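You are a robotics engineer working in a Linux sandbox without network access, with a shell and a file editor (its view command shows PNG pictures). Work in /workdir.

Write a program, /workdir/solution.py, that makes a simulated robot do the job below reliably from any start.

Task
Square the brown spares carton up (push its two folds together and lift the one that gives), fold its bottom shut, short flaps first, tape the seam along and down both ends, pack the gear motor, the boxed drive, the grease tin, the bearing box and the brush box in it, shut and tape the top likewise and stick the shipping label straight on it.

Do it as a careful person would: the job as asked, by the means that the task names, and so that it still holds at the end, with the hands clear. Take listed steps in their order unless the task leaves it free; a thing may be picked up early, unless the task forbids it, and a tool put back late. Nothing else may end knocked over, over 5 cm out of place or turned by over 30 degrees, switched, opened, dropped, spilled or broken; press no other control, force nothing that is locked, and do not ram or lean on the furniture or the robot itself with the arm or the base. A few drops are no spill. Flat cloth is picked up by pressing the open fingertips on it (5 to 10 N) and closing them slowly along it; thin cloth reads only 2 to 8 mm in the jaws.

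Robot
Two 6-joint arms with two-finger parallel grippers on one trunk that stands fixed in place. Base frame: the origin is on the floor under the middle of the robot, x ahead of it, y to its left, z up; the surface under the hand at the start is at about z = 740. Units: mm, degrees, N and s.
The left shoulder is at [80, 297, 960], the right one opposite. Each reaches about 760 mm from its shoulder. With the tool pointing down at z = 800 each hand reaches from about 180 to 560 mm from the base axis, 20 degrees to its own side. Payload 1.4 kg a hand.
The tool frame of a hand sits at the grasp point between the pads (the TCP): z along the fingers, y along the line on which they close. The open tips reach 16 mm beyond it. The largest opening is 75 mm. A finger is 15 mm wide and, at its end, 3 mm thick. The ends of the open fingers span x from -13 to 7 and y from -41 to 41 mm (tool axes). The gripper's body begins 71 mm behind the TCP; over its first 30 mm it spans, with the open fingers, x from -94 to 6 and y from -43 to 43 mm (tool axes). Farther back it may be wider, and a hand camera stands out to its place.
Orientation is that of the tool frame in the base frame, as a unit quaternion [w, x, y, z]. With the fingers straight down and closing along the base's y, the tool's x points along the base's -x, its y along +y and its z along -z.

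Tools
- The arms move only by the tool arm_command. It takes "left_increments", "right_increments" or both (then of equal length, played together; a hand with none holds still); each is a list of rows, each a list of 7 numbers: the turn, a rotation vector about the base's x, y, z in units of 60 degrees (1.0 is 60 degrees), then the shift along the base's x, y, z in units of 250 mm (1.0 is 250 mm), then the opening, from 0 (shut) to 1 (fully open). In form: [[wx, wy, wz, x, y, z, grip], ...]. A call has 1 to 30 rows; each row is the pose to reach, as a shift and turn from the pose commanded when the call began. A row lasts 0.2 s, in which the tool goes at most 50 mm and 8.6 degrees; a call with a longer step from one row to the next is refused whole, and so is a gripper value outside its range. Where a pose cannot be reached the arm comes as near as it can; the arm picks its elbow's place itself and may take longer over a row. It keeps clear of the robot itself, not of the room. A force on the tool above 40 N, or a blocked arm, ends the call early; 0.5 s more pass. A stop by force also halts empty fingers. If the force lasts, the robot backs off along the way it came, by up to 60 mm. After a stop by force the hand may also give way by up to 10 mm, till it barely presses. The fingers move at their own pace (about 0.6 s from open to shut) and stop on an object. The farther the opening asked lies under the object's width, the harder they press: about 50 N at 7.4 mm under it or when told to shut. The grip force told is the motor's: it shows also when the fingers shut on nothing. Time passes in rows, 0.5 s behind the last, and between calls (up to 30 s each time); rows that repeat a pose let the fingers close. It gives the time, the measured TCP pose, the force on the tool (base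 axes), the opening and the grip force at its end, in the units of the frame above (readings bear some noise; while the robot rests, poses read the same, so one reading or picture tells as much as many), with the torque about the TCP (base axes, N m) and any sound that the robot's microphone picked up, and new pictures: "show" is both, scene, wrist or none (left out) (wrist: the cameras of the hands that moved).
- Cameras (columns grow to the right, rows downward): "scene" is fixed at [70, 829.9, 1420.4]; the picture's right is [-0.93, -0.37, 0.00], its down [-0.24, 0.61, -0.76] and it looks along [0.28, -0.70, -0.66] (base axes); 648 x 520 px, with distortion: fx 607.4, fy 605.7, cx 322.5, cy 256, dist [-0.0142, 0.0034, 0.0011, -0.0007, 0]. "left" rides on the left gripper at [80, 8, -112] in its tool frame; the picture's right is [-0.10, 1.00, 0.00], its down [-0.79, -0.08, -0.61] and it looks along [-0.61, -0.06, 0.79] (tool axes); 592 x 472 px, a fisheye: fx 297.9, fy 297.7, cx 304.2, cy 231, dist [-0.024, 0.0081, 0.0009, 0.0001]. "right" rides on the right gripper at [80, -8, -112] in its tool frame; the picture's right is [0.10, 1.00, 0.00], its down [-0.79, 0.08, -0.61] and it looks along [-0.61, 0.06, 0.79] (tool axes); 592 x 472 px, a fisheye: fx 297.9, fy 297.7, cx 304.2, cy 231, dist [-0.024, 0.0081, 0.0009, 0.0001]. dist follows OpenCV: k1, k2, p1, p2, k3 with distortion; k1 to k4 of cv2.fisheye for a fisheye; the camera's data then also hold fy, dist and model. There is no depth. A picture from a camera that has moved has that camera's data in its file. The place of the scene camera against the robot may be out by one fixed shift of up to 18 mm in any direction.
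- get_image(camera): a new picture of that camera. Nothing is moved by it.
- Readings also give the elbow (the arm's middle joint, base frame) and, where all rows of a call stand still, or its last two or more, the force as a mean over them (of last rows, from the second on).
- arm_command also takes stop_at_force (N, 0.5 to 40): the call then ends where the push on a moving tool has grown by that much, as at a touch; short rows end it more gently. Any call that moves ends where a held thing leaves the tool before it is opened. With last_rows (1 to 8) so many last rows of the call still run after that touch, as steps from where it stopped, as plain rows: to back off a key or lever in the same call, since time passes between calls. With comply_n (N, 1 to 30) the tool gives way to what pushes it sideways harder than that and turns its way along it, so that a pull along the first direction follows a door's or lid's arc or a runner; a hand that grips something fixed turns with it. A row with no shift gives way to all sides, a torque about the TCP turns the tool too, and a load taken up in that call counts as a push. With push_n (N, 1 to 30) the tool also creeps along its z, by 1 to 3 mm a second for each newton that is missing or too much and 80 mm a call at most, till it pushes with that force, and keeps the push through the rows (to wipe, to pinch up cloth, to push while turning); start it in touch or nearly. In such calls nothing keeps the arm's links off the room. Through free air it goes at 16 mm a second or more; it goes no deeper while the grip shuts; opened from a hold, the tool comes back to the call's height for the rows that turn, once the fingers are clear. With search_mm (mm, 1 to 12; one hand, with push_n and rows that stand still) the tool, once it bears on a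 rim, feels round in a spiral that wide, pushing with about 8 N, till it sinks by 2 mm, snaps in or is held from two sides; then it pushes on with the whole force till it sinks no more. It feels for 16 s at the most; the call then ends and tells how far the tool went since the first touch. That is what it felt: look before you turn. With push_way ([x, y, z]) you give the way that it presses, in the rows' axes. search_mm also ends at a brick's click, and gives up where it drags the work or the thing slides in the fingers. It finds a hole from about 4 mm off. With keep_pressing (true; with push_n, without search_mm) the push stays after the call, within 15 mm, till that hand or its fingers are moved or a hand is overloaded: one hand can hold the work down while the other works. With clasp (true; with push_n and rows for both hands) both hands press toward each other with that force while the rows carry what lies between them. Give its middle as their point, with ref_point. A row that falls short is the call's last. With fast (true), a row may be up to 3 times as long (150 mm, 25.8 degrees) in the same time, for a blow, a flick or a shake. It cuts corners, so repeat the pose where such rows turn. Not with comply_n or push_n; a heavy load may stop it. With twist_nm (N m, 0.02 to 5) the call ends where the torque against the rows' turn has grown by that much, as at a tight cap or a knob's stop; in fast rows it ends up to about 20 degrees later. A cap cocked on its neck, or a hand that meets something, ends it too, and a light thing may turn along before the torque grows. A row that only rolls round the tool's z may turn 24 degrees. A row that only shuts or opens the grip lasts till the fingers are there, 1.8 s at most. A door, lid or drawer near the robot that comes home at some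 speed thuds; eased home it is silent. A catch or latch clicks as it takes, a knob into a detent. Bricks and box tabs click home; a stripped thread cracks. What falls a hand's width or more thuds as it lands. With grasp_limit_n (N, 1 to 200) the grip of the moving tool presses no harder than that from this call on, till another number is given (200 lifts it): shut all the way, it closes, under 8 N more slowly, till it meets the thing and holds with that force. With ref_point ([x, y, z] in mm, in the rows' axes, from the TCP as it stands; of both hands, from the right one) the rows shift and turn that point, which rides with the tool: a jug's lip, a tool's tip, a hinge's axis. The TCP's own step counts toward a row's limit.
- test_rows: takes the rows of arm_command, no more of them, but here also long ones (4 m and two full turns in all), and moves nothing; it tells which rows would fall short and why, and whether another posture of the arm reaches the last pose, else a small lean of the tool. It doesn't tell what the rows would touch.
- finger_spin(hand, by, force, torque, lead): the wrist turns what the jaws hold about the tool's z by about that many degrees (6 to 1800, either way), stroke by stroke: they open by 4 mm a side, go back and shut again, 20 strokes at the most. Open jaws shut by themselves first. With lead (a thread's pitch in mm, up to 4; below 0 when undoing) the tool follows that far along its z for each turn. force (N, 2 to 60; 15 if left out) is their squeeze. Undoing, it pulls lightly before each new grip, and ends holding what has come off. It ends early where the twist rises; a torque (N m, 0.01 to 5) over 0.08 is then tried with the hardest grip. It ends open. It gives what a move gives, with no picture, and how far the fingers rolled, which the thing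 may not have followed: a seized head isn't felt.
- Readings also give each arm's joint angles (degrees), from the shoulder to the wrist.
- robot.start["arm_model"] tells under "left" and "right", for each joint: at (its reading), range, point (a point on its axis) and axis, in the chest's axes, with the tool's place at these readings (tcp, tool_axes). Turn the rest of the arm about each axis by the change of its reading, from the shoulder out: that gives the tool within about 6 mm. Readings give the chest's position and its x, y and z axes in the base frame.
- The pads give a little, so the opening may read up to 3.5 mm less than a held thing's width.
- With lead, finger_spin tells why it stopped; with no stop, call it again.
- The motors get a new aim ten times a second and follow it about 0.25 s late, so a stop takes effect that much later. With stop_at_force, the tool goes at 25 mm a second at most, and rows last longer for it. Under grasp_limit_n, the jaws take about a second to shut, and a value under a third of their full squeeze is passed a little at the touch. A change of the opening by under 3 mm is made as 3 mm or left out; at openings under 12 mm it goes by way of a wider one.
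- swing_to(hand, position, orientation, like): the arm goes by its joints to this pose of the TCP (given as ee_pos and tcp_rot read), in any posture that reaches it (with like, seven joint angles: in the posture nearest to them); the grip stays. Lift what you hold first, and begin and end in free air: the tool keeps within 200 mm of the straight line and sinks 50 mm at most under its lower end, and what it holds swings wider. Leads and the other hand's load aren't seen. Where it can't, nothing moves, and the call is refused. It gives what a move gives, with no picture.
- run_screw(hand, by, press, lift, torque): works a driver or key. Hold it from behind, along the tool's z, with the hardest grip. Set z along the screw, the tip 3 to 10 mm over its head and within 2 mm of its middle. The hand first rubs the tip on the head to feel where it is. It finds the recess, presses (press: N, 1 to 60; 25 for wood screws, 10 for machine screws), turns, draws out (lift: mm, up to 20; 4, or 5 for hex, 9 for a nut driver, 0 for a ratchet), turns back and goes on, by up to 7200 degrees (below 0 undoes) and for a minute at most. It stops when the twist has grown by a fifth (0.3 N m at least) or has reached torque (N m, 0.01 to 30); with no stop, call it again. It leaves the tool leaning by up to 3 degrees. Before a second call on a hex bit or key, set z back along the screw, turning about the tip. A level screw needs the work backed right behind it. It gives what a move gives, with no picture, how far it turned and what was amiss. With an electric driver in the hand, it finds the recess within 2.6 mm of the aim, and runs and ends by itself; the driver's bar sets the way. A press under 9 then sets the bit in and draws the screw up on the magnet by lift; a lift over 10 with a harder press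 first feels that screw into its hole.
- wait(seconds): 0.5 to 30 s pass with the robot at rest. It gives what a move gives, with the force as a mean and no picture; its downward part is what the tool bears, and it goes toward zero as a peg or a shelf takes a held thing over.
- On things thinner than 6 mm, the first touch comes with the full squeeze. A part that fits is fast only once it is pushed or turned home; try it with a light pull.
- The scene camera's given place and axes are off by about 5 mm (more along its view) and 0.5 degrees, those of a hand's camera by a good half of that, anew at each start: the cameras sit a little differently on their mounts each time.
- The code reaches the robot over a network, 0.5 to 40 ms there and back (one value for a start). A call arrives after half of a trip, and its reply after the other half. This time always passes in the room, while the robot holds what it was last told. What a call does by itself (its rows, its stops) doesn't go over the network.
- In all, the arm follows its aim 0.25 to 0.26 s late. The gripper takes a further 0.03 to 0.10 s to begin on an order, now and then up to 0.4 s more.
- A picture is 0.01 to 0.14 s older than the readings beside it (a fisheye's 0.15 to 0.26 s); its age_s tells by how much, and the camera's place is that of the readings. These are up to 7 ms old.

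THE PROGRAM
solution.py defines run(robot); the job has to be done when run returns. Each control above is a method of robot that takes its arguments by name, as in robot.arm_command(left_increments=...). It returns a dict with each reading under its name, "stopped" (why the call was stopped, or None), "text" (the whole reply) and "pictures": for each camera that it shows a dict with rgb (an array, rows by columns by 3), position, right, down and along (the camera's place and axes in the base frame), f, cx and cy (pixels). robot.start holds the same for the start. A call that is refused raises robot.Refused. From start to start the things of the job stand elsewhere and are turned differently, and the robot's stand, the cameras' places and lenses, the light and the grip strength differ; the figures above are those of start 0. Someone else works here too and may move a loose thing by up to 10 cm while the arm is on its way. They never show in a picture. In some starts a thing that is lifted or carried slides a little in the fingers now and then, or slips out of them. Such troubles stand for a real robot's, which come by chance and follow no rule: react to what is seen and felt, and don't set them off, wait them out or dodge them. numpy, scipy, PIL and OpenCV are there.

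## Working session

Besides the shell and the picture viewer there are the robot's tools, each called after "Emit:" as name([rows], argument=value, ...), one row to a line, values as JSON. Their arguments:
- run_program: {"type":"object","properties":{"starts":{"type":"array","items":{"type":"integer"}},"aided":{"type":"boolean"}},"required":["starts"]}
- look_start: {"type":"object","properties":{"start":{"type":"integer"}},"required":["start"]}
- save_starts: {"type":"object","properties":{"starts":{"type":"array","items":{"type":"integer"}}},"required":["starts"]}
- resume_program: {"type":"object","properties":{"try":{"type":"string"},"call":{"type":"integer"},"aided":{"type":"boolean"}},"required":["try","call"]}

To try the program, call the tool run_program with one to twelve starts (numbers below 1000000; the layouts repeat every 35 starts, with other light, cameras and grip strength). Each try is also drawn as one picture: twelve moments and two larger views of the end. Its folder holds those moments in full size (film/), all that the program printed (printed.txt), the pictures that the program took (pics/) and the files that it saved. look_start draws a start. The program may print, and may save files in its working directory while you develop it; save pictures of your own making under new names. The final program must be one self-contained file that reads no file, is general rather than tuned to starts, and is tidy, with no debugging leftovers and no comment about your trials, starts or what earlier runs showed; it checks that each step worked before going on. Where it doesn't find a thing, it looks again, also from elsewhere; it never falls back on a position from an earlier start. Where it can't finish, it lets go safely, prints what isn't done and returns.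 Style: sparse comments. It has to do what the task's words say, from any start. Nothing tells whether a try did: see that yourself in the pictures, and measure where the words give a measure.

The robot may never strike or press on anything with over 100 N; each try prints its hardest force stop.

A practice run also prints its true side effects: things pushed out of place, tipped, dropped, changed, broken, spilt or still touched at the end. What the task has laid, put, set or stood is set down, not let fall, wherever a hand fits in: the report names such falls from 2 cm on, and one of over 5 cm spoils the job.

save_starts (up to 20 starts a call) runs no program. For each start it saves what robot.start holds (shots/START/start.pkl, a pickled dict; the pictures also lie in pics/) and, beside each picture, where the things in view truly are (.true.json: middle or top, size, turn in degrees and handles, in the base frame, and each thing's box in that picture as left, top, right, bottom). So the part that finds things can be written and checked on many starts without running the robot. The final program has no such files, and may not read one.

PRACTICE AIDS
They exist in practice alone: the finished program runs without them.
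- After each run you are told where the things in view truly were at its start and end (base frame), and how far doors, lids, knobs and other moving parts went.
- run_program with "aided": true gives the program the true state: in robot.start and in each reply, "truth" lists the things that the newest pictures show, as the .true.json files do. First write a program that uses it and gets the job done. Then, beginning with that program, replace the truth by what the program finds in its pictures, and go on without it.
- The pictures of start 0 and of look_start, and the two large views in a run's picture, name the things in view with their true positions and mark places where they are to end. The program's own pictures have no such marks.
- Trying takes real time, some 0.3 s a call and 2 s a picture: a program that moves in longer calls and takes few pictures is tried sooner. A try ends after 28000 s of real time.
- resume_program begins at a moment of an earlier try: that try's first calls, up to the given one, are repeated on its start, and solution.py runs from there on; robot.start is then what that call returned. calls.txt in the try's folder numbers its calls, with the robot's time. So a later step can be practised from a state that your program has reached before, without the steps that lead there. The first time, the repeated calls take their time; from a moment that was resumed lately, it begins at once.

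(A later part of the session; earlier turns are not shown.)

```bash
cd /workdir/src; ls -la; wc -l *.py; cat mkfinal.py; cat final.py
```

```text
total 140
drwxr-xr-x  2 agent agent  4096 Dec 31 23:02 .
drwxr-xr-x 14 agent agent  4096 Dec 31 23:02 ..
-rw-r--r--  1 agent agent 12122 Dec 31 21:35 arms.py
-rw-r--r--  1 agent agent  8776 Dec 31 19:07 core.py
-rw-r--r--  1 agent agent 10620 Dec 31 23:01 dev.py
-rw-r--r--  1 agent agent 20098 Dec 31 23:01 eyes.py
-rw-r--r--  1 agent agent   142 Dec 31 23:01 final.py
-rw-r--r--  1 agent agent 55884 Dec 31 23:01 job.py
-rwxr-xr-x  1 agent agent  1006 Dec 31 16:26 mk.py
-rwxr-xr-x  1 agent agent  1983 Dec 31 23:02 mkfinal.py
-rw-r--r--  1 agent agent  7373 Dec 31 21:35 world.py
   238 arms.py
   230 core.py
   160 dev.py
   341 eyes.py
     7 final.py
  1030 job.py
    11 mk.py
    21 mkfinal.py
   162 world.py
  2200 total
#!/usr/bin/env python3
# builds the final solution.py (or the file given) and lists unused names
import re,ast,sys,os,builtins,py_compile
os.chdir('/workdir/src'); out=sys.argv[1] if sys.argv[1:] else '/workdir/solution.py'
src=''.join(open(f).read() for f in ('core.py','arms.py','world.py','eyes.py','job.py','final.py'))
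src=''.join(l for l in src.splitlines(True) if not re.match(r'\s*(self\.note|self\.watch|NOTE)\(',l))
open(out,'w').write(src); py_compile.compile(out,doraise=True); T=ast.parse(src)
loads=lambda n:{x.id for x in ast.walk(n) if isinstance(x,ast.Name) and isinstance(x.ctx,ast.Load)}
stores=lambda n:{x.id for x in ast.walk(n) if isinstance(x,ast.Name) and isinstance(x.ctx,ast.Store)}|{a.arg for x in ast.walk(n) if isinstance(x,ast.arguments) for a in x.args+[x.vararg,x.kwarg] if a}|{x.name for x in ast.walk(n) if isinstance(x,(ast.FunctionDef,ast.ClassDef,ast.ExceptHandler)) and x is not n and x.name}
attrs={x.attr for x in ast.walk(T) if isinstance(x,ast.Attribute) and isinstance(x.ctx,ast.Load)}
imports={(a.asname or a.name) for x in T.body if isinstance(x,(ast.Import,ast.ImportFrom)) for a in x.names}
glob_=imports|{x.name for x in T.body if isinstance(x,(ast.FunctionDef,ast.ClassDef))}|{n for x in T.body if isinstance(x,ast.Assign) for t in x.targets for n in stores(t)}
print('unused globals',glob_-loads(T)-{'run'})
for top in T.body:
    for f in (top.body if isinstance(top,ast.ClassDef) else [top]):
        if isinstance(f,ast.FunctionDef):
            u=stores(f)-loads(f)-{'_','self'}; m=loads(f)-stores(f)-glob_-set(dir(builtins))
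            if u or m: print(f.name,'unused',u,'missing',m)
            if f is not top and f.name not in attrs and not f.name.startswith('__'): print('unused method',f.name)
print('unused attrs',{x.attr for x in ast.walk(T) if isinstance(x,ast.Attribute) and isinstance(x.ctx,ast.Store)}-attrs)
L=src.split('\n'); print(len(L),'lines; longest',max(map(len,L)),'; over 140:',sum(len(l)>140 for l in L))


def run(robot):
    job = Job(robot)
    job.go_through(job.steps())
    if 'tape gun' in job.things:
        job.go_through(job.tidying())
```

```bash
cd /workdir/src; cat core.py arms.py world.py
```

```text
"""Set up the brown spares carton, tape its bottom, pack it, tape its top and label it."""
import re
from contextlib import suppress
from copy import copy
from functools import partial
from itertools import product

import cv2
import numpy as np
from scipy.linalg import block_diag
from scipy.spatial.transform import Rotation

X, Y, Z = EYE = np.eye(3)
HANDS = ('left', 'right')
SIDE = {'left': 1, 'right': -1}
OTHER = {'left': 'right', 'right': 'left'}
TABLE = 740.0
TIP = 16.0
LIMITS = np.array([[-148, 173], [-88, 118], [24, 175], [-88, 88], [2, 178], [-118, 118]], float)
STIFFNESS = np.array([80, 80, 80, 10, 10, 10.0])  # N m per radian


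class Failed(Exception):
    """A step did not work."""


class Moved(Failed):
    """A thing has been seen in another place than the one that was planned for."""


# Geometry. Most of these functions take whole batches.

def vec(*a):
    return np.stack(np.broadcast_arrays(*a), -1).astype(float)


def dot(a, b):
    return (a * b).sum(-1)


def norm(a):
    return np.sqrt(dot(a, a))


def unit(a):
    return a / np.maximum(norm(a), 1e-9)[..., None]


def sin(deg):
    return np.sin(np.radians(deg))


def cos(deg):
    return np.cos(np.radians(deg))


def heading(deg):
    return vec(cos(deg), sin(deg), 0)


def azimuth(a):
    return np.degrees(np.arctan2(a[..., 1], a[..., 0]))


def wrap(deg, period=360):
    return (deg + period / 2) % period - period / 2


def rot(axis, deg):
    w = unit(axis) * np.radians(deg)[..., None]
    return Rotation.from_rotvec(w.reshape(-1, 3)).as_matrix().reshape(*w.shape, 3)


def turn_between(A, B):
    """The rotation vector, in degrees, that takes A to B."""
    return Rotation.from_matrix(B @ np.swapaxes(A, -1, -2)).as_rotvec(degrees=True)


def apply(R, a):
    return dot(R, np.asarray(a)[..., None, :])


def frame(z, x):
    """Tool axes with the fingers along z and the camera's side toward x."""
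    z = unit(z)
    x = unit(x - dot(x, z)[..., None] * z)
    x, z = np.broadcast_arrays(x, z)
    return np.stack([x, np.cross(z, x), z], -1)


def aimed(az, tilt, roll=0):
    """Fingers leaning from straight down toward az; with no roll the camera is underneath."""
    return rot(Z, az) @ rot(-Y, tilt) @ frame(-Z, -X) @ rot(Z, roll)


def search(score, lo, hi, size=240, rounds=7, first=None):
    """Maximises a batched score within bounds."""
    rng = np.random.default_rng(1)
    lo, hi = np.asarray(lo, float), np.asarray(hi, float)
    x = rng.uniform(lo, hi, (3 * size, len(lo)))
    if first is not None:
        x = np.vstack([first, x])
    s = score(x)
    for k in range(rounds):
        best = np.argsort(-s)[:size // 12]
        step = (hi - lo) * .1 * .04 ** (k / rounds)
        new = np.clip(x[rng.choice(best, size)] + step * rng.normal(size=(size, len(lo))), lo, hi)
        x, s = np.vstack([x[best], new]), np.concatenate([s[best], score(new)])
    return x[np.argmax(s)], s.max()


# The arms' kinematics and shape.

def joint_room(q):
    return np.minimum((q - LIMITS[:, 0]) * (1, 1, .5, 1, 1, 1), LIMITS[:, 1] - q).min(-1)


def joints_for(hand, p, R):
    """Joint angles for a tool pose, and the degrees left to the nearest stop (below 0: out of reach)."""
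    s, x, z = SIDE[hand], R[..., 0], R[..., 2]
    w = p - 166.3 * z - 44 * x - vec(60, 300 * s, 960)
    az = azimuth(w)
    e = heading(az)
    pitch = wrap(np.degrees(np.arctan2(dot(z, e), z[..., 2])) - 135) + 135
    r, h = dot(w, e) - 20 - 74 * sin(pitch), w[..., 2] - 74 * cos(pitch)
    c = (r * r + h * h - 264 ** 2 - 252.25 ** 2) / (2 * 264 * 252.25)
    bend = np.degrees(np.arccos(np.clip(c, -1, 1)))
    q2 = np.degrees(np.arctan2(r, h) - np.arctan2(252.25 * sin(bend), 264 + 252.25 * cos(bend)))
    out = np.degrees(np.arcsin(np.clip(dot(z, heading(az + 90)), -1, 1)))
    x0 = cos(pitch)[..., None] * e - sin(pitch)[..., None] * Z
    roll = np.degrees(np.arctan2(dot(x, np.cross(z, x0)), dot(x, x0)))
    q = vec(-s * az, q2, bend + 13.76, pitch - q2 - bend - 13.76, 90 + s * out, -s * roll)
    return q, joint_room(q) - 100 * np.maximum(c - 1, 0)


def chain(hand, q):
    """Tool pose, and the six joints' points and axes, at the joint angles q."""
    s = SIDE[hand]
    q1, q2, q3, q4, q5, q6 = np.moveaxis(q, -1, 0)[..., None]
    e, n = heading(-s * q1[..., 0]), heading(90 - s * q1[..., 0])

    def way(t):
        return sin(t) * e + cos(t) * Z

    pitch = q2 + q3 + q4
    base = vec(60, 300 * s, 960) + 0 * e
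    shoulder = base + 20 * e
    elbow = shoulder + 264 * way(q2)
    wrist = elbow + 252.25 * way(q2 + q3 - 13.76)
    w, x0 = wrist + 74 * way(pitch), way(pitch + 90)
    z = sin(q5) * way(pitch) - s * cos(q5) * n
    R = frame(z, cos(q6) * x0 - s * sin(q6) * np.cross(z, x0))
    points = np.stack([base, shoulder, elbow, wrist, w, w], -2)
    return w + 44 * R[..., 0] + 166.3 * z, R, points, np.stack([-s * Z + 0 * e, n, n, n, -s * x0, -s * z], -2)


def pressing(hand, p, R, *loads):
    """The pose to command so that the soft arm rests at (p, R) while it exerts the loads (force, point)."""
    q, room = joints_for(hand, p, R)
    if room < -5:
        return p, R
    points, axes = chain(hand, q)[2:]
    torque = sum(dot(axes, np.cross(at - points, force)) for force, at in loads) / 1000
    return chain(hand, q + np.degrees(torque / STIFFNESS))[:2]


PALM = np.array([(x, y, -77, 12) for x in (-84, -57, -30, -3) for y in (-33, -11, 11, 33)]
                + [(-44, 0, z, 31) for z in (-110, -140, -170)] + [(-80, 0, -96, 15), (91, -8, -124, 22), (91, 8, -124, 22)]
                + [(x, 0, -122, 12) for x in (0, 22, 44, 66)], float)
FINGER = np.array([(x, r, z, r) for z, r, xs in ((14, 2, (-6, 5)), (2, 3.5, (-17, -7, 4)), (-12, 6, (-28, -14, 1)),
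                                                 (-28, 8, (-42, -22, -1)), (-48, 11, (-80, -55, -30, -4))) for x in xs], float)


def hand_balls(opening, fingers=True):
    """The gripper as balls (x, y, z, radius) in the tool's axes."""
    one = FINGER + (0, opening / 2, 0, 0)
    return np.vstack([one, one * (1, -1, 1, 1), PALM]) if fingers else PALM


def arm_balls(hand, q, balls):
    """Centres and radii of the given balls, which ride on the tool, and of those of the arm."""
    p, R, at, axes = chain(hand, q)
    up = -SIDE[hand] * axes[..., 4, :]
    shoulder, elbow, wrist, w = (at[..., k, :] for k in (1, 2, 3, 4))
    links = [(w + t * up, 31) for t in (15, -15, -45, -70)] + [(wrist + t * axes[..., 3, :], 33) for t in (-15, 15)]
    links += [(wrist + t * (elbow - wrist), 37) for t in np.linspace(.15, 1, 6)]
    links += [(elbow + t * (shoulder - elbow), 42) for t in (.2, .4, .6)]
    centres = np.concatenate([p[..., None, :] + balls[:, :3] @ np.swapaxes(R, -1, -2), np.stack([c for c, _ in links], -2)], -2)
    return centres, np.concatenate([balls[:, 3], [r for _, r in links]])


def block(centre, az, size):
    """An upright box on the table, as middle, axes and half sizes."""
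    return vec(centre[0], centre[1], TABLE + size[2] / 2), rot(Z, az), np.array(size) / 2


def gaps(centres, radii, boxes):
    """The distance from each ball to the nearest box."""
    flat = centres.reshape(-1, 3).astype(np.float32)
    least = np.full(len(flat), 999, np.float32)
    for middle, axes, half in boxes:
        d = np.abs(np.float32(axes.T) @ flat.T - np.float32(middle @ axes)[:, None]) - np.float32(half)[:, None]
        least = np.minimum(least, np.sqrt((np.maximum(d, 0) ** 2).sum(0)) + np.minimum(d.max(0), 0))
    return least.reshape(centres.shape[:-1]) - radii


def link_box(a, b, r):
    return (a + b) / 2, frame(b - a, X if abs(unit(b - a)[0]) < .9 else Y), vec(r, r, norm(b - a) / 2 + r / 2)


def arm_boxes(hand, p, R, opening):
    at, axes = chain(hand, joints_for(hand, p, R)[0])[2:]
    up = -SIDE[hand] * axes[4]
    parts = [((x, s * (opening / 2 + y), z), (dx, y, dz)) for s in (1, -1)
             for x, y, z, dx, dz in ((-5, 3.5, 7, 12, 9), (-15, 7, -12, 22, 10), (-40, 13, -46, 47, 24))]
    parts += [((-44, 0, -78), (51, 45, 10)), ((-44, 0, -140), (30, 30, 56)), ((46, 0, -124), (62, 24, 18))]
    return [(p + R @ vec(*c), R, vec(*half)) for c, half in parts] + [
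        link_box(at[4] + 15 * up, at[4] - 74 * up, 34), link_box(at[2], at[3], 36), link_box(at[1], at[2], 40)]


TOP = (vec(400, 0, TABLE - 200), EYE, vec(1500, 1500, 200))
TRUNK = [(vec(60, 300 * s, 850), EYE, vec(50, 50, 115)) for s in (1, -1)] + [
    (vec(-80, 0, 1100), EYE, vec(55, 50, 400)), (vec(0, 0, 750), EYE, vec(162, 460, 112))]


def ease(hand, p, R, balls, boxes, joints=True):
    """How well poses can be taken: the least of the joints' room in degrees and the clearance in millimetres."""
    q, room = joints_for(hand, p, R)
    clear = gaps(*arm_balls(hand, q, balls), boxes).min(-1)
    return np.minimum(room, clear) if joints else clear


CAMERA = {h: vec(80, 8 * SIDE[h], -112) for h in HANDS}


def tipped(point, R, grip=0):
    """The waypoint that puts the fingertips at a point."""
    return point - TIP * R[..., 2], R, grip


def pushing(hand, point, R, force, grip=0):
    return (*pressing(hand, *tipped(point, R)[:2], (force, point)), grip)


def between(A, B, f):
    w = turn_between(A, B)
    return rot(w, f * norm(w)) @ A


class Calibration:
    """By how much each arm's six joints and its camera's place are off their readings, as learnt from views of the carton."""
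    WOBBLE = vec(.8, .8, .8, 3.5, 3.5, 3.5)  # what is left over in a single posture: turn and shift

    def __init__(self):
        self.offsets = np.zeros((2, 9))
        self.doubt = np.diag(np.tile((1.5, 1.2, 1.2, 2, 2, 2.2, 2, 2, 2), 2) ** 2)

    def true(self, hand, p, R):
        return chain(hand, joints_for(hand, p, R)[0] + self.offsets[HANDS.index(hand), :6])[:2]

    def command(self, hand, p, R, grip):
        q = joints_for(hand, p, R)[0] - self.offsets[HANDS.index(hand), :6]
        q += max(LIMITS[2, 0] - q[2], 0) * vec(0, -.49, 1, -.51, 0, 0)  # an overstretched arm falls short without sinking
        return *chain(hand, np.clip(q, *LIMITS.T))[:2], grip

    def placed(self, shot, hand, read):
        """A picture with its camera's true place, and how an error in the offsets would turn and shift the hand."""
        i = HANDS.index(hand)
        p, R, points, axes = chain(hand, joints_for(hand, *read)[0] + self.offsets[i, :6])
        slopes, turn = np.zeros((6, 2, 9)), R @ read[1].T
        slopes[:, i] = np.block([[axes.T, 0 * R], [np.radians(np.cross(axes, p - points).T), R]])
        return dict(shot, position=p + turn @ (shot['position'] - read[0]) + R @ self.offsets[i, 6:], pivot=p, slopes=slopes.reshape(6, -1),
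                    axes=turn @ np.column_stack([shot['right'], shot['down'], shot['along']]), calibration=self)

    def expected(self, views):
        """The covariance of the views' errors."""
        slopes = np.vstack([view.shot['slopes'] for view in views])
        return slopes @ self.doubt @ slopes.T + np.diag(np.tile(self.WOBBLE, len(views)) ** 2)

    def learn(self, fit):
        before, after = self.expected(fit.views), np.linalg.inv(fit.certainty)[fit.count:, fit.count:]
        gain = self.doubt @ np.vstack([view.shot['slopes'] for view in fit.views]).T @ np.linalg.inv(before)
        self.offsets = self.offsets + (gain @ fit.errors.ravel()).reshape(2, 9)
        self.doubt = self.doubt - gain @ (before - after) @ gain.T + .01 * np.eye(18)


class Arms:
    """Moves the arms through waypoints (place, axes, grip) and keeps their readings."""

    def __init__(self, robot):
        self.robot, self.read, self.calibration = robot, dict(robot.start), Calibration()
        self.sent = {h: (*self.reading(h), min(1, self.opening(h) / 75)) for h in HANDS}
        self.adrift = False  # whether the robot may hold another pose than the one that was sent

    def reading(self, hand):
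        R = Rotation.from_quat(np.roll(self.read[hand + '_tcp_rot'], -1)).as_matrix()
        return np.array(self.read[hand + '_ee_pos'], float), R

    def pose(self, hand):
        return self.calibration.true(hand, *self.reading(hand))

    def aim(self, hand):
        p, R, grip = self.sent[hand]
        return *self.calibration.true(hand, p, R), grip

    def tip(self, hand):
        p, R = self.pose(hand)
        return p + TIP * R[:, 2]

    def trail(self, hand):
        return self.aim(hand)[0] - self.pose(hand)[0]

    def opening(self, hand):
        return self.read[hand + '_opening']

    def ask(self, control, **args):
        try:
            reply = getattr(self.robot, control)(**args)
        except self.robot.Refused as refusal:
            raise Failed(str(refusal)) from refusal
        self.read.update(reply)
        return reply

    def picture(self, hand):
        shot = self.ask('get_image', camera=hand)['pictures'][hand]
        return dict(self.calibration.placed(shot, hand, self.reading(hand)), hand=hand, poses={h: (*self.pose(h), self.opening(h)) for h in HANDS})

    def rows(self, ways, speed, turn):
        rows = {h: [self.sent[h]] for h in ways}
        for i in range(max(map(len, ways.values()))):
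            legs = {h: (rows[h][-1], self.calibration.command(h, *way[min(i, len(way) - 1)])) for h, way in ways.items()}
            need = max(max(norm(b[0] - a[0]) / speed, norm(turn_between(a[1], b[1])) / turn) for a, b in legs.values())
            n = max(1, int(np.ceil(need * 5 - 1e-6)))
            for h, (a, b) in legs.items():
                rows[h] += [(a[0] + (b[0] - a[0]) * k / n, between(a[1], b[1], k / n), b[2]) for k in range(1, n + 1)]
        return {h: r[1:] for h, r in rows.items()}

    def move(self, ways, speed=120, turn=35, hold=0, **options):
        """Plays a list of waypoints for each named hand."""
        rows = {h: r + r[-1:] * hold for h, r in self.rows(ways, speed, turn).items()}
        for i in range(0, len(next(iter(rows.values()))), 30):
            args = {h + '_increments': [[*map(float, turn_between(self.sent[h][1], R) / 60), *map(float, (p - self.sent[h][0]) / 250), float(grip)]
                                        for p, R, grip in r[i:i + 30]] for h, r in rows.items()}
            reply = self.ask('arm_command', **args, **options)
            stop, short = reply['stopped'], np.array(re.findall(r'short by ([\d.]+) mm and ([\d.]+) degrees', reply['text']), float)
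            for h, r in rows.items():
                self.sent[h] = (*self.reading(h), r[i:i + 30][-1][2]) if stop else r[i:i + 30][-1]
            lost = re.search(r'row (\d+) \((\w+) hand\): the held thing left', stop or '')
            if lost and self.sent[lost[2]][2] > 0:  # open jaws hold nothing that could be lost
                rest = {h: [(*self.calibration.true(h, p, R), grip) for p, R, grip in r[i + int(lost[1]) - 1:]] for h, r in rows.items()}
                return self.move(rest, speed, turn, **options)
            self.adrift |= bool(stop or short.size)
            if stop or (short.reshape(-1, 2) > (8, 4)).any():
                self.settle()
                raise Failed(stop or 'a pose is out of reach')

    def settle(self):
        """Makes the poses that the robot holds known ones again."""
        for h in HANDS if self.adrift else ():
            self.sent[h] = (*self.reading(h), self.sent[h][2])
            with suppress(Failed):
                self.ask('swing_to', hand=h, position=self.read[h + '_ee_pos'], orientation=self.read[h + '_tcp_rot'], like=self.read[h + '_joint angles'])
        self.adrift = False

    def both(self, pairs, **how):
        return self.move(dict(zip(HANDS, zip(*pairs))), **how)

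    def lag(self, hand, most):
        """By how much the joints trail their command, as far as a force of `most` explains it."""
        q = joints_for(hand, *self.pose(hand))[0]
        lag = joints_for(hand, *self.aim(hand)[:2])[0] - q
        points, axes = chain(hand, q)[2:]
        give = np.cross(axes, self.tip(hand) - points) / 1000 / STIFFNESS[:, None]
        force = np.linalg.lstsq(give, np.radians(lag), rcond=None)[0]
        return lag * min(1, most / max(norm(force), 1e-6))

    def track(self, goals, within=4, tries=3, most=16, speed=60):
        """Takes hands to waypoints against a load, leading each by what it lags. Tells how far off they stay."""
        for _ in range(tries):
            self.move({h: [(*chain(h, joints_for(h, p, R)[0] + self.lag(h, most))[:2], grip)] for h, (p, R, grip) in goals.items()}, speed=speed)
            off = max(norm(self.tip(h) - p - TIP * R[:, 2]) for h, (p, R, _) in goals.items())
            if off < within:
                break
        return off

    def grip(self, hand, grip, hold=2, **options):
        self.move({hand: [(*self.aim(hand)[:2], grip)]}, hold=hold, **options)
        return self.opening(hand)

    def shift(self, hand, by, **how):
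        p, R, grip = self.aim(hand)
        self.move({hand: [(p + by, R, grip)]}, **how)

    def route(self, hand, goal, balls, boxes):
        """Joint angles along a clear way to the goal."""
        a, b = joints_for(hand, *self.aim(hand)[:2])[0], joints_for(hand, *goal[:2])[0]
        t = np.linspace(0, 1, 25)
        bumps = np.stack([np.interp(t, (0, .2, .8, 1), y) for y in ((0, 1, 0, 0), (0, 0, 1, 0))], 1)

        def joints(x):
            return a + t[:, None] * (b - a) + bumps @ x.reshape(-1, 2, 6)

        ends = gaps(*arm_balls(hand, np.stack([a, b]), balls), boxes).min(-1) - 2
        wanted = np.minimum(35, np.minimum(ends[0] + 120 * t, ends[1] + 120 * (1 - t)))

        def lack(q):
            room, clear = joint_room(q), gaps(*arm_balls(hand, q, balls), boxes).min(-1)
            return np.maximum(np.maximum(wanted - clear, 4 * (min(3, room[0, 0], room[0, -1]) - room)), 0).max(-1)

        def score(x):
            q = joints(x)
            return -lack(q) - .03 * norm(np.diff(q, axis=1) * (3, 3, 3, 1.5, 1.5, .7)).sum(-1)

        x = np.zeros(12)
        if lack(joints(x))[0] > 3:
            span = np.tile((25, 45, 45, 40, 30, 40), 2)
            x = search(score, -span, span, size=96, rounds=8, first=x)[0]
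            if lack(joints(x))[0] > 25:
                raise Failed('no clear way for the %s hand' % hand)
        return joints(x)[0]

    def travel(self, goals, boxes, loads=None, speed=220):
        """Takes hands through free air to their waypoints, together where they stay well apart."""
        self.settle()
        ways = {}
        for hand, goal in goals.items():
            other = OTHER[hand]
            p, R, grip = goals[other] if other in ways else self.aim(other)
            balls = hand_balls(75 * max(goal[2], self.aim(hand)[2]))
            balls = np.vstack([balls, loads[hand]]) if loads and hand in loads else balls
            q = self.route(hand, goal, balls, [TOP] + TRUNK + boxes + arm_boxes(other, p, R, 75 * grip))
            ways[hand] = q, balls
        if len(ways) == 2:
            (a, ra), (b, rb) = (arm_balls(h, *ways[h]) for h in HANDS)
            if (norm(a[:, :, None] - b[:, None]) - ra[:, None] - rb).min() > 40:
                return self.follow({h: w[0] for h, w in ways.items()}, goals, speed)
        for hand, (q, _) in ways.items():
            self.follow({hand: q}, goals, speed)

    def follow(self, joints, goals, speed):
        t = np.linspace(0, 24, 241)
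        joints = {h: np.stack([np.interp(t, range(25), j) for j in q.T], 1) for h, q in joints.items()}
        poses = {h: chain(h, q)[:2] for h, q in joints.items()}
        time = np.max([(norm(np.diff(p, axis=0)) / speed, norm(turn_between(R[:-1], R[1:])) / 39, np.abs(np.diff(joints[h], axis=0)).max(1) / 58)
                       for h, (p, R) in poses.items()], (0, 1))
        time = np.concatenate([[0], np.cumsum(time)])
        at = np.searchsorted(time, np.linspace(0, time[-1], int(time[-1] * 5) + 2)[1:-1])
        self.move({h: [(p[i], R[i], goals[h][2]) for i in at] + [goals[h]] for h, (p, R) in poses.items()}, speed=245, turn=42)

    def viewpoint(self, hand, target, boxes, az, tilt, far, other=None, grip=0):
        """A waypoint whose camera sees the target from about that direction and distance."""
        p, R, g = other or self.aim(OTHER[hand])
        boxes = [TOP] + TRUNK + boxes + arm_boxes(OTHER[hand], p, R, 75 * g)
        now = joints_for(hand, *self.aim(hand)[:2])[0]

        def poses(x):
            V = aimed(az + x[:, 0], tilt + x[:, 1], x[:, 2])
            R = V @ rot(Y, 19)
            return target - (far + x[:, 3:]) * V[..., 2] - apply(R, CAMERA[hand]), R

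        def score(x):
            q, room = joints_for(hand, *poses(x))
            clear = gaps(*arm_balls(hand, q, hand_balls(75 * grip)), boxes).min(-1)
            cost = .1 * np.abs(x[:, 0]) + .3 * np.abs(x[:, 1]) + .05 * np.abs(x[:, 3]) + .05 * np.abs(q - now).max(-1)
            return 3 * np.minimum(np.minimum(room - 5, clear - 35), 0) - cost

        p, R = poses(search(score, (-60, -20, -180, -100), (60, 20, 180, 100), size=120)[0][None])
        return p[0], R[0], grip


# The things of the job. Sizes are given along their own direction, across it, and upward.

GOODS = ('gear motor', 'boxed drive', 'grease tin', 'bearing box', 'brush box')
SIZES = {'gear motor': (102, 40, 40), 'boxed drive': (85, 50, 32), 'grease tin': (50, 50, 40), 'bearing box': (42, 42, 28),
         'brush box': (56, 36, 22), 'label feeder': (118, 120, 75), 'flat carton': (261, 392, 13), 'tube': (261, 237, 167),
         'lying carton': (185, 167, 237)}
PERIODS = {'tape gun': 360, 'gear motor': 360, 'grease tin': 1}
GUN_PARTS = (((-92, -17, 29), (61, 14, 15)), ((30, 9, 29), (60, 54, 29)), ((117, -33, 29), (37, 30, 29)))
LABEL, LABEL_ASIDE = vec(114, 76, 0), 36.0
HALF = vec(118.5, 83.5, 0)
FLAP = 80.0
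STANDING, UPRIGHT, FLOOR = 921.5, 841.0, 747.0
# Where each of the goods is to lie, from the carton's middle: away from the robot, and to its left.
SLOTS = dict(zip(GOODS, ((42, -58), (38, 58), (-36, -74), (-36, 72), (-34, 0))))
LEANS = np.arange(-25, 66, 5.0)
SQUEEZE = dict(zip(GOODS, (30, 16, 22, 14, 12)))


def drum(centre, radius, height):
    return [(centre, (radius * .983, radius * .263, height / 2), rot(Z, turn)) for turn in range(0, 180, 30)]


OUTLINES = {'gear motor': [((-15.5, 0, 19.5), (23.5, 19, 19), EYE), ((23, 0, 20), (15, 19.5, 19.5), EYE), ((-12, 0, 39), (12, 14, .3), EYE)],
            'grease tin': drum((0, 0, 20), 25, 40),
            'tape gun': [((-93, -17, 29), (60, 11, 13), EYE)] + drum((37, 8, 29), 53, 48),
            'label feeder': [((-26, 0, 75), (57, 38, .2), EYE)],
            'flat carton': [((0, 0, 7), (132, 196.5, .4), rot(-X, 1))]}


class Thing:
    def __init__(self, name, centre, az, base=TABLE):
        self.name, self.centre, self.az, self.size = name, vec(centre[0], centre[1], base), az, SIZES.get(name)

    @property
    def period(self):
        """The turn after which it looks the same."""
        return PERIODS.get(self.name) or (90 if self.size[0] == self.size[1] else 180)

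    def put(self, centre, az, base=TABLE):
        thing = copy(self)
        thing.centre, thing.az = vec(centre[0], centre[1], base), az
        return thing

    def rolled(self):
        thing = copy(self)
        thing.size = self.size[0], self.size[2], self.size[1]
        return thing

    def at(self, u, v=0, z=0):
        return self.centre + apply(rot(Z, self.az), vec(u, v, z))

    def boxes(self):
        if self.name == 'tape gun':
            return [(self.at(*c), rot(Z, self.az), vec(*half)) for c, half in GUN_PARTS]
        label = [(self.at(-26, 0, 75), rot(Z, self.az), LABEL / 2 + (6, 6, 5))] if self.name == 'label feeder' else []
        size = vec(*self.size)
        return [(self.at(0, 0, size[2] / 2), rot(Z, self.az), size / 2)] + label

    def outline(self):
        """The boxes that make up what a camera sees of the thing."""
        if self.name not in OUTLINES:
            return self.boxes()
        return [(self.at(*c), rot(Z, self.az) @ axes, vec(*half)) for c, half, axes in OUTLINES[self.name]]

    def varied(self, x):
        return self.put(self.centre[:2] + x[:2], self.az + x[2], self.centre[2])


class Carton(Thing):
    """The carton on end. Its direction is that of the seam; even flaps are the short ones, and 90 degrees is shut."""
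    taped = labelled = False

    def __init__(self, centre, az, hinge, flaps=(0, 0, 0, 0)):
        super().__init__('carton', centre, az)
        self.hinge, self.flaps, self.shear = hinge, np.array(flaps, float), 0.0

    def out(self, k):
        return heading(self.az + 90 * k)

    def facing(self, way):
        return max(range(4), key=lambda k: self.out(k) @ way)

    def slot(self, thing):
        """One of the goods as it is to lie in the carton."""
        far = self.az + 90 * self.facing(X)
        return thing.put(self.centre + rot(Z, far) @ vec(*SLOTS[thing.name], 0), far + 90, FLOOR)

    def lid(self, u=0, v=0, up=0):
        """A place on the shut flaps."""
        return self.at(u, v, self.hinge - TABLE + 3.5 + up)

    def crease(self, k):
        return self.centre + (HALF[k % 2] - 1.8) * self.out(k) + (self.hinge - TABLE - 3.8 * (1 - k % 2)) * Z

    def boxes(self, thick=1.8):
        """Walls and flaps; what they are made thicker by is added outside."""
        boxes = []
        for k in range(4):
            R, top, width = rot(Z, self.az + 90 * k + self.shear * (1 - k % 2)), self.crease(k), HALF[1 - k % 2]
            top = self.centre + rot(Z, self.shear * (k % 2)) @ (top - self.centre)
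            F = R @ rot(-Y, self.flaps[k])
            boxes += [(top - (top[2] - TABLE) / 2 * Z + (thick - 1.8) * R[:, 0], R, vec(thick, width, (top[2] - TABLE) / 2)),
                      (top + F @ vec(thick - 1.8, 0, FLAP / 2), F, vec(thick, width - 5, FLAP / 2))]
        return boxes

    def varied(self, x):
        carton = super().varied(x)
        carton.shear, carton.flaps = self.shear + x[3], self.flaps + x[4:]
        return carton

    def outline(self):
        bottom = [(self.at(0, 0, 4), rot(Z, self.az), vec(117, 82, 3))] if self.hinge == UPRIGHT else []
        return self.boxes() + bottom


class Lying(Thing):
    """The carton on its side with an open end toward the robot: the tube on a long wall, or the taped one on a short wall."""
    shear = 0.0

    def outline(self):
        length, _, height = self.size
        erect = Carton((0, 0), *((90, STANDING) if self.name == 'tube' else (0, UPRIGHT)))
        erect.shear = self.shear
        A = rot(Z, self.az) @ rot(-Y, 90)
        return [(self.at(length / 2, 0, height / 2 * cos(self.shear)) + A @ (c - TABLE * Z), A @ R, half) for c, R, half in erect.outline()]

    def varied(self, x):
        thing = super().varied(x)
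        thing.shear = self.shear + x[3]
        return thing


# Squaring, in the flat carton's axes. A hand chooses its lean and its place along the fold: these are the least, the most and the best.
FOLD_CHOICE = (-5, -30), (40, 20), (8, -5)


def stopping(angle, lean, start):
    """The shut left fingertips and their axes. At this slant their upper edge meets the fold between its two layers."""
    return start, rot(-X, 35.0 + 0 * angle) @ aimed(0, lean)


def lifting(angle, lean, start):
    """The middle between the open right fingertips, and their axes. One pad is on the rising fold, the other tip over the top wall."""
    aside, depth = np.interp(angle, (74, 90, 112, 136), (0, 6, 13, 24)), np.interp(angle, (30, 88), (0, 5))
    R = rot(X, 16.0 + 0 * angle) @ aimed(0, lean)
    return start + vec(0, 162 * (cos(2) - cos(angle)) - aside, 162 * (sin(angle) - sin(2)) - depth) + 35 * R[..., 1], R


def fold_poses(hand, x):
    if hand == 'left':
        return tipped(*stopping(vec(2, 90, 90), x[:, :1], vec(x[:, 1:], vec(206, 204, 170), 3)))[:2]
    return tipped(*lifting(vec(2, 45, 90), x[:, :1], vec(x[:, 1:], vec(-212, -198, -198), 3)))[:2]


# The tape gun: where it is held, its roller and its centre of mass, and its shape as balls.
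HANDLE, ROLLER, GUN_MASS = vec(-55, -17, 20), vec(141, -50, 29), vec(20, -10, 29)
GUN_WEIGHT, ROLLER_RADIUS = 3.8, 13.0
GUN_BALLS = np.array([(x, -17, 29, 17) for x in range(-138, -30, 26)] + [(37 + 26 * cos(a), 8 + 26 * sin(a), 29, 29) for a in range(0, 360, 45)]
                     + [(x, y, z, 14) for x, y in ((95, -18), (95, -45), (118, -22), (141, -50), (141, -14)) for z in (14, 44)], float)
WORKING_GRIP = aimed(180, 0)
```

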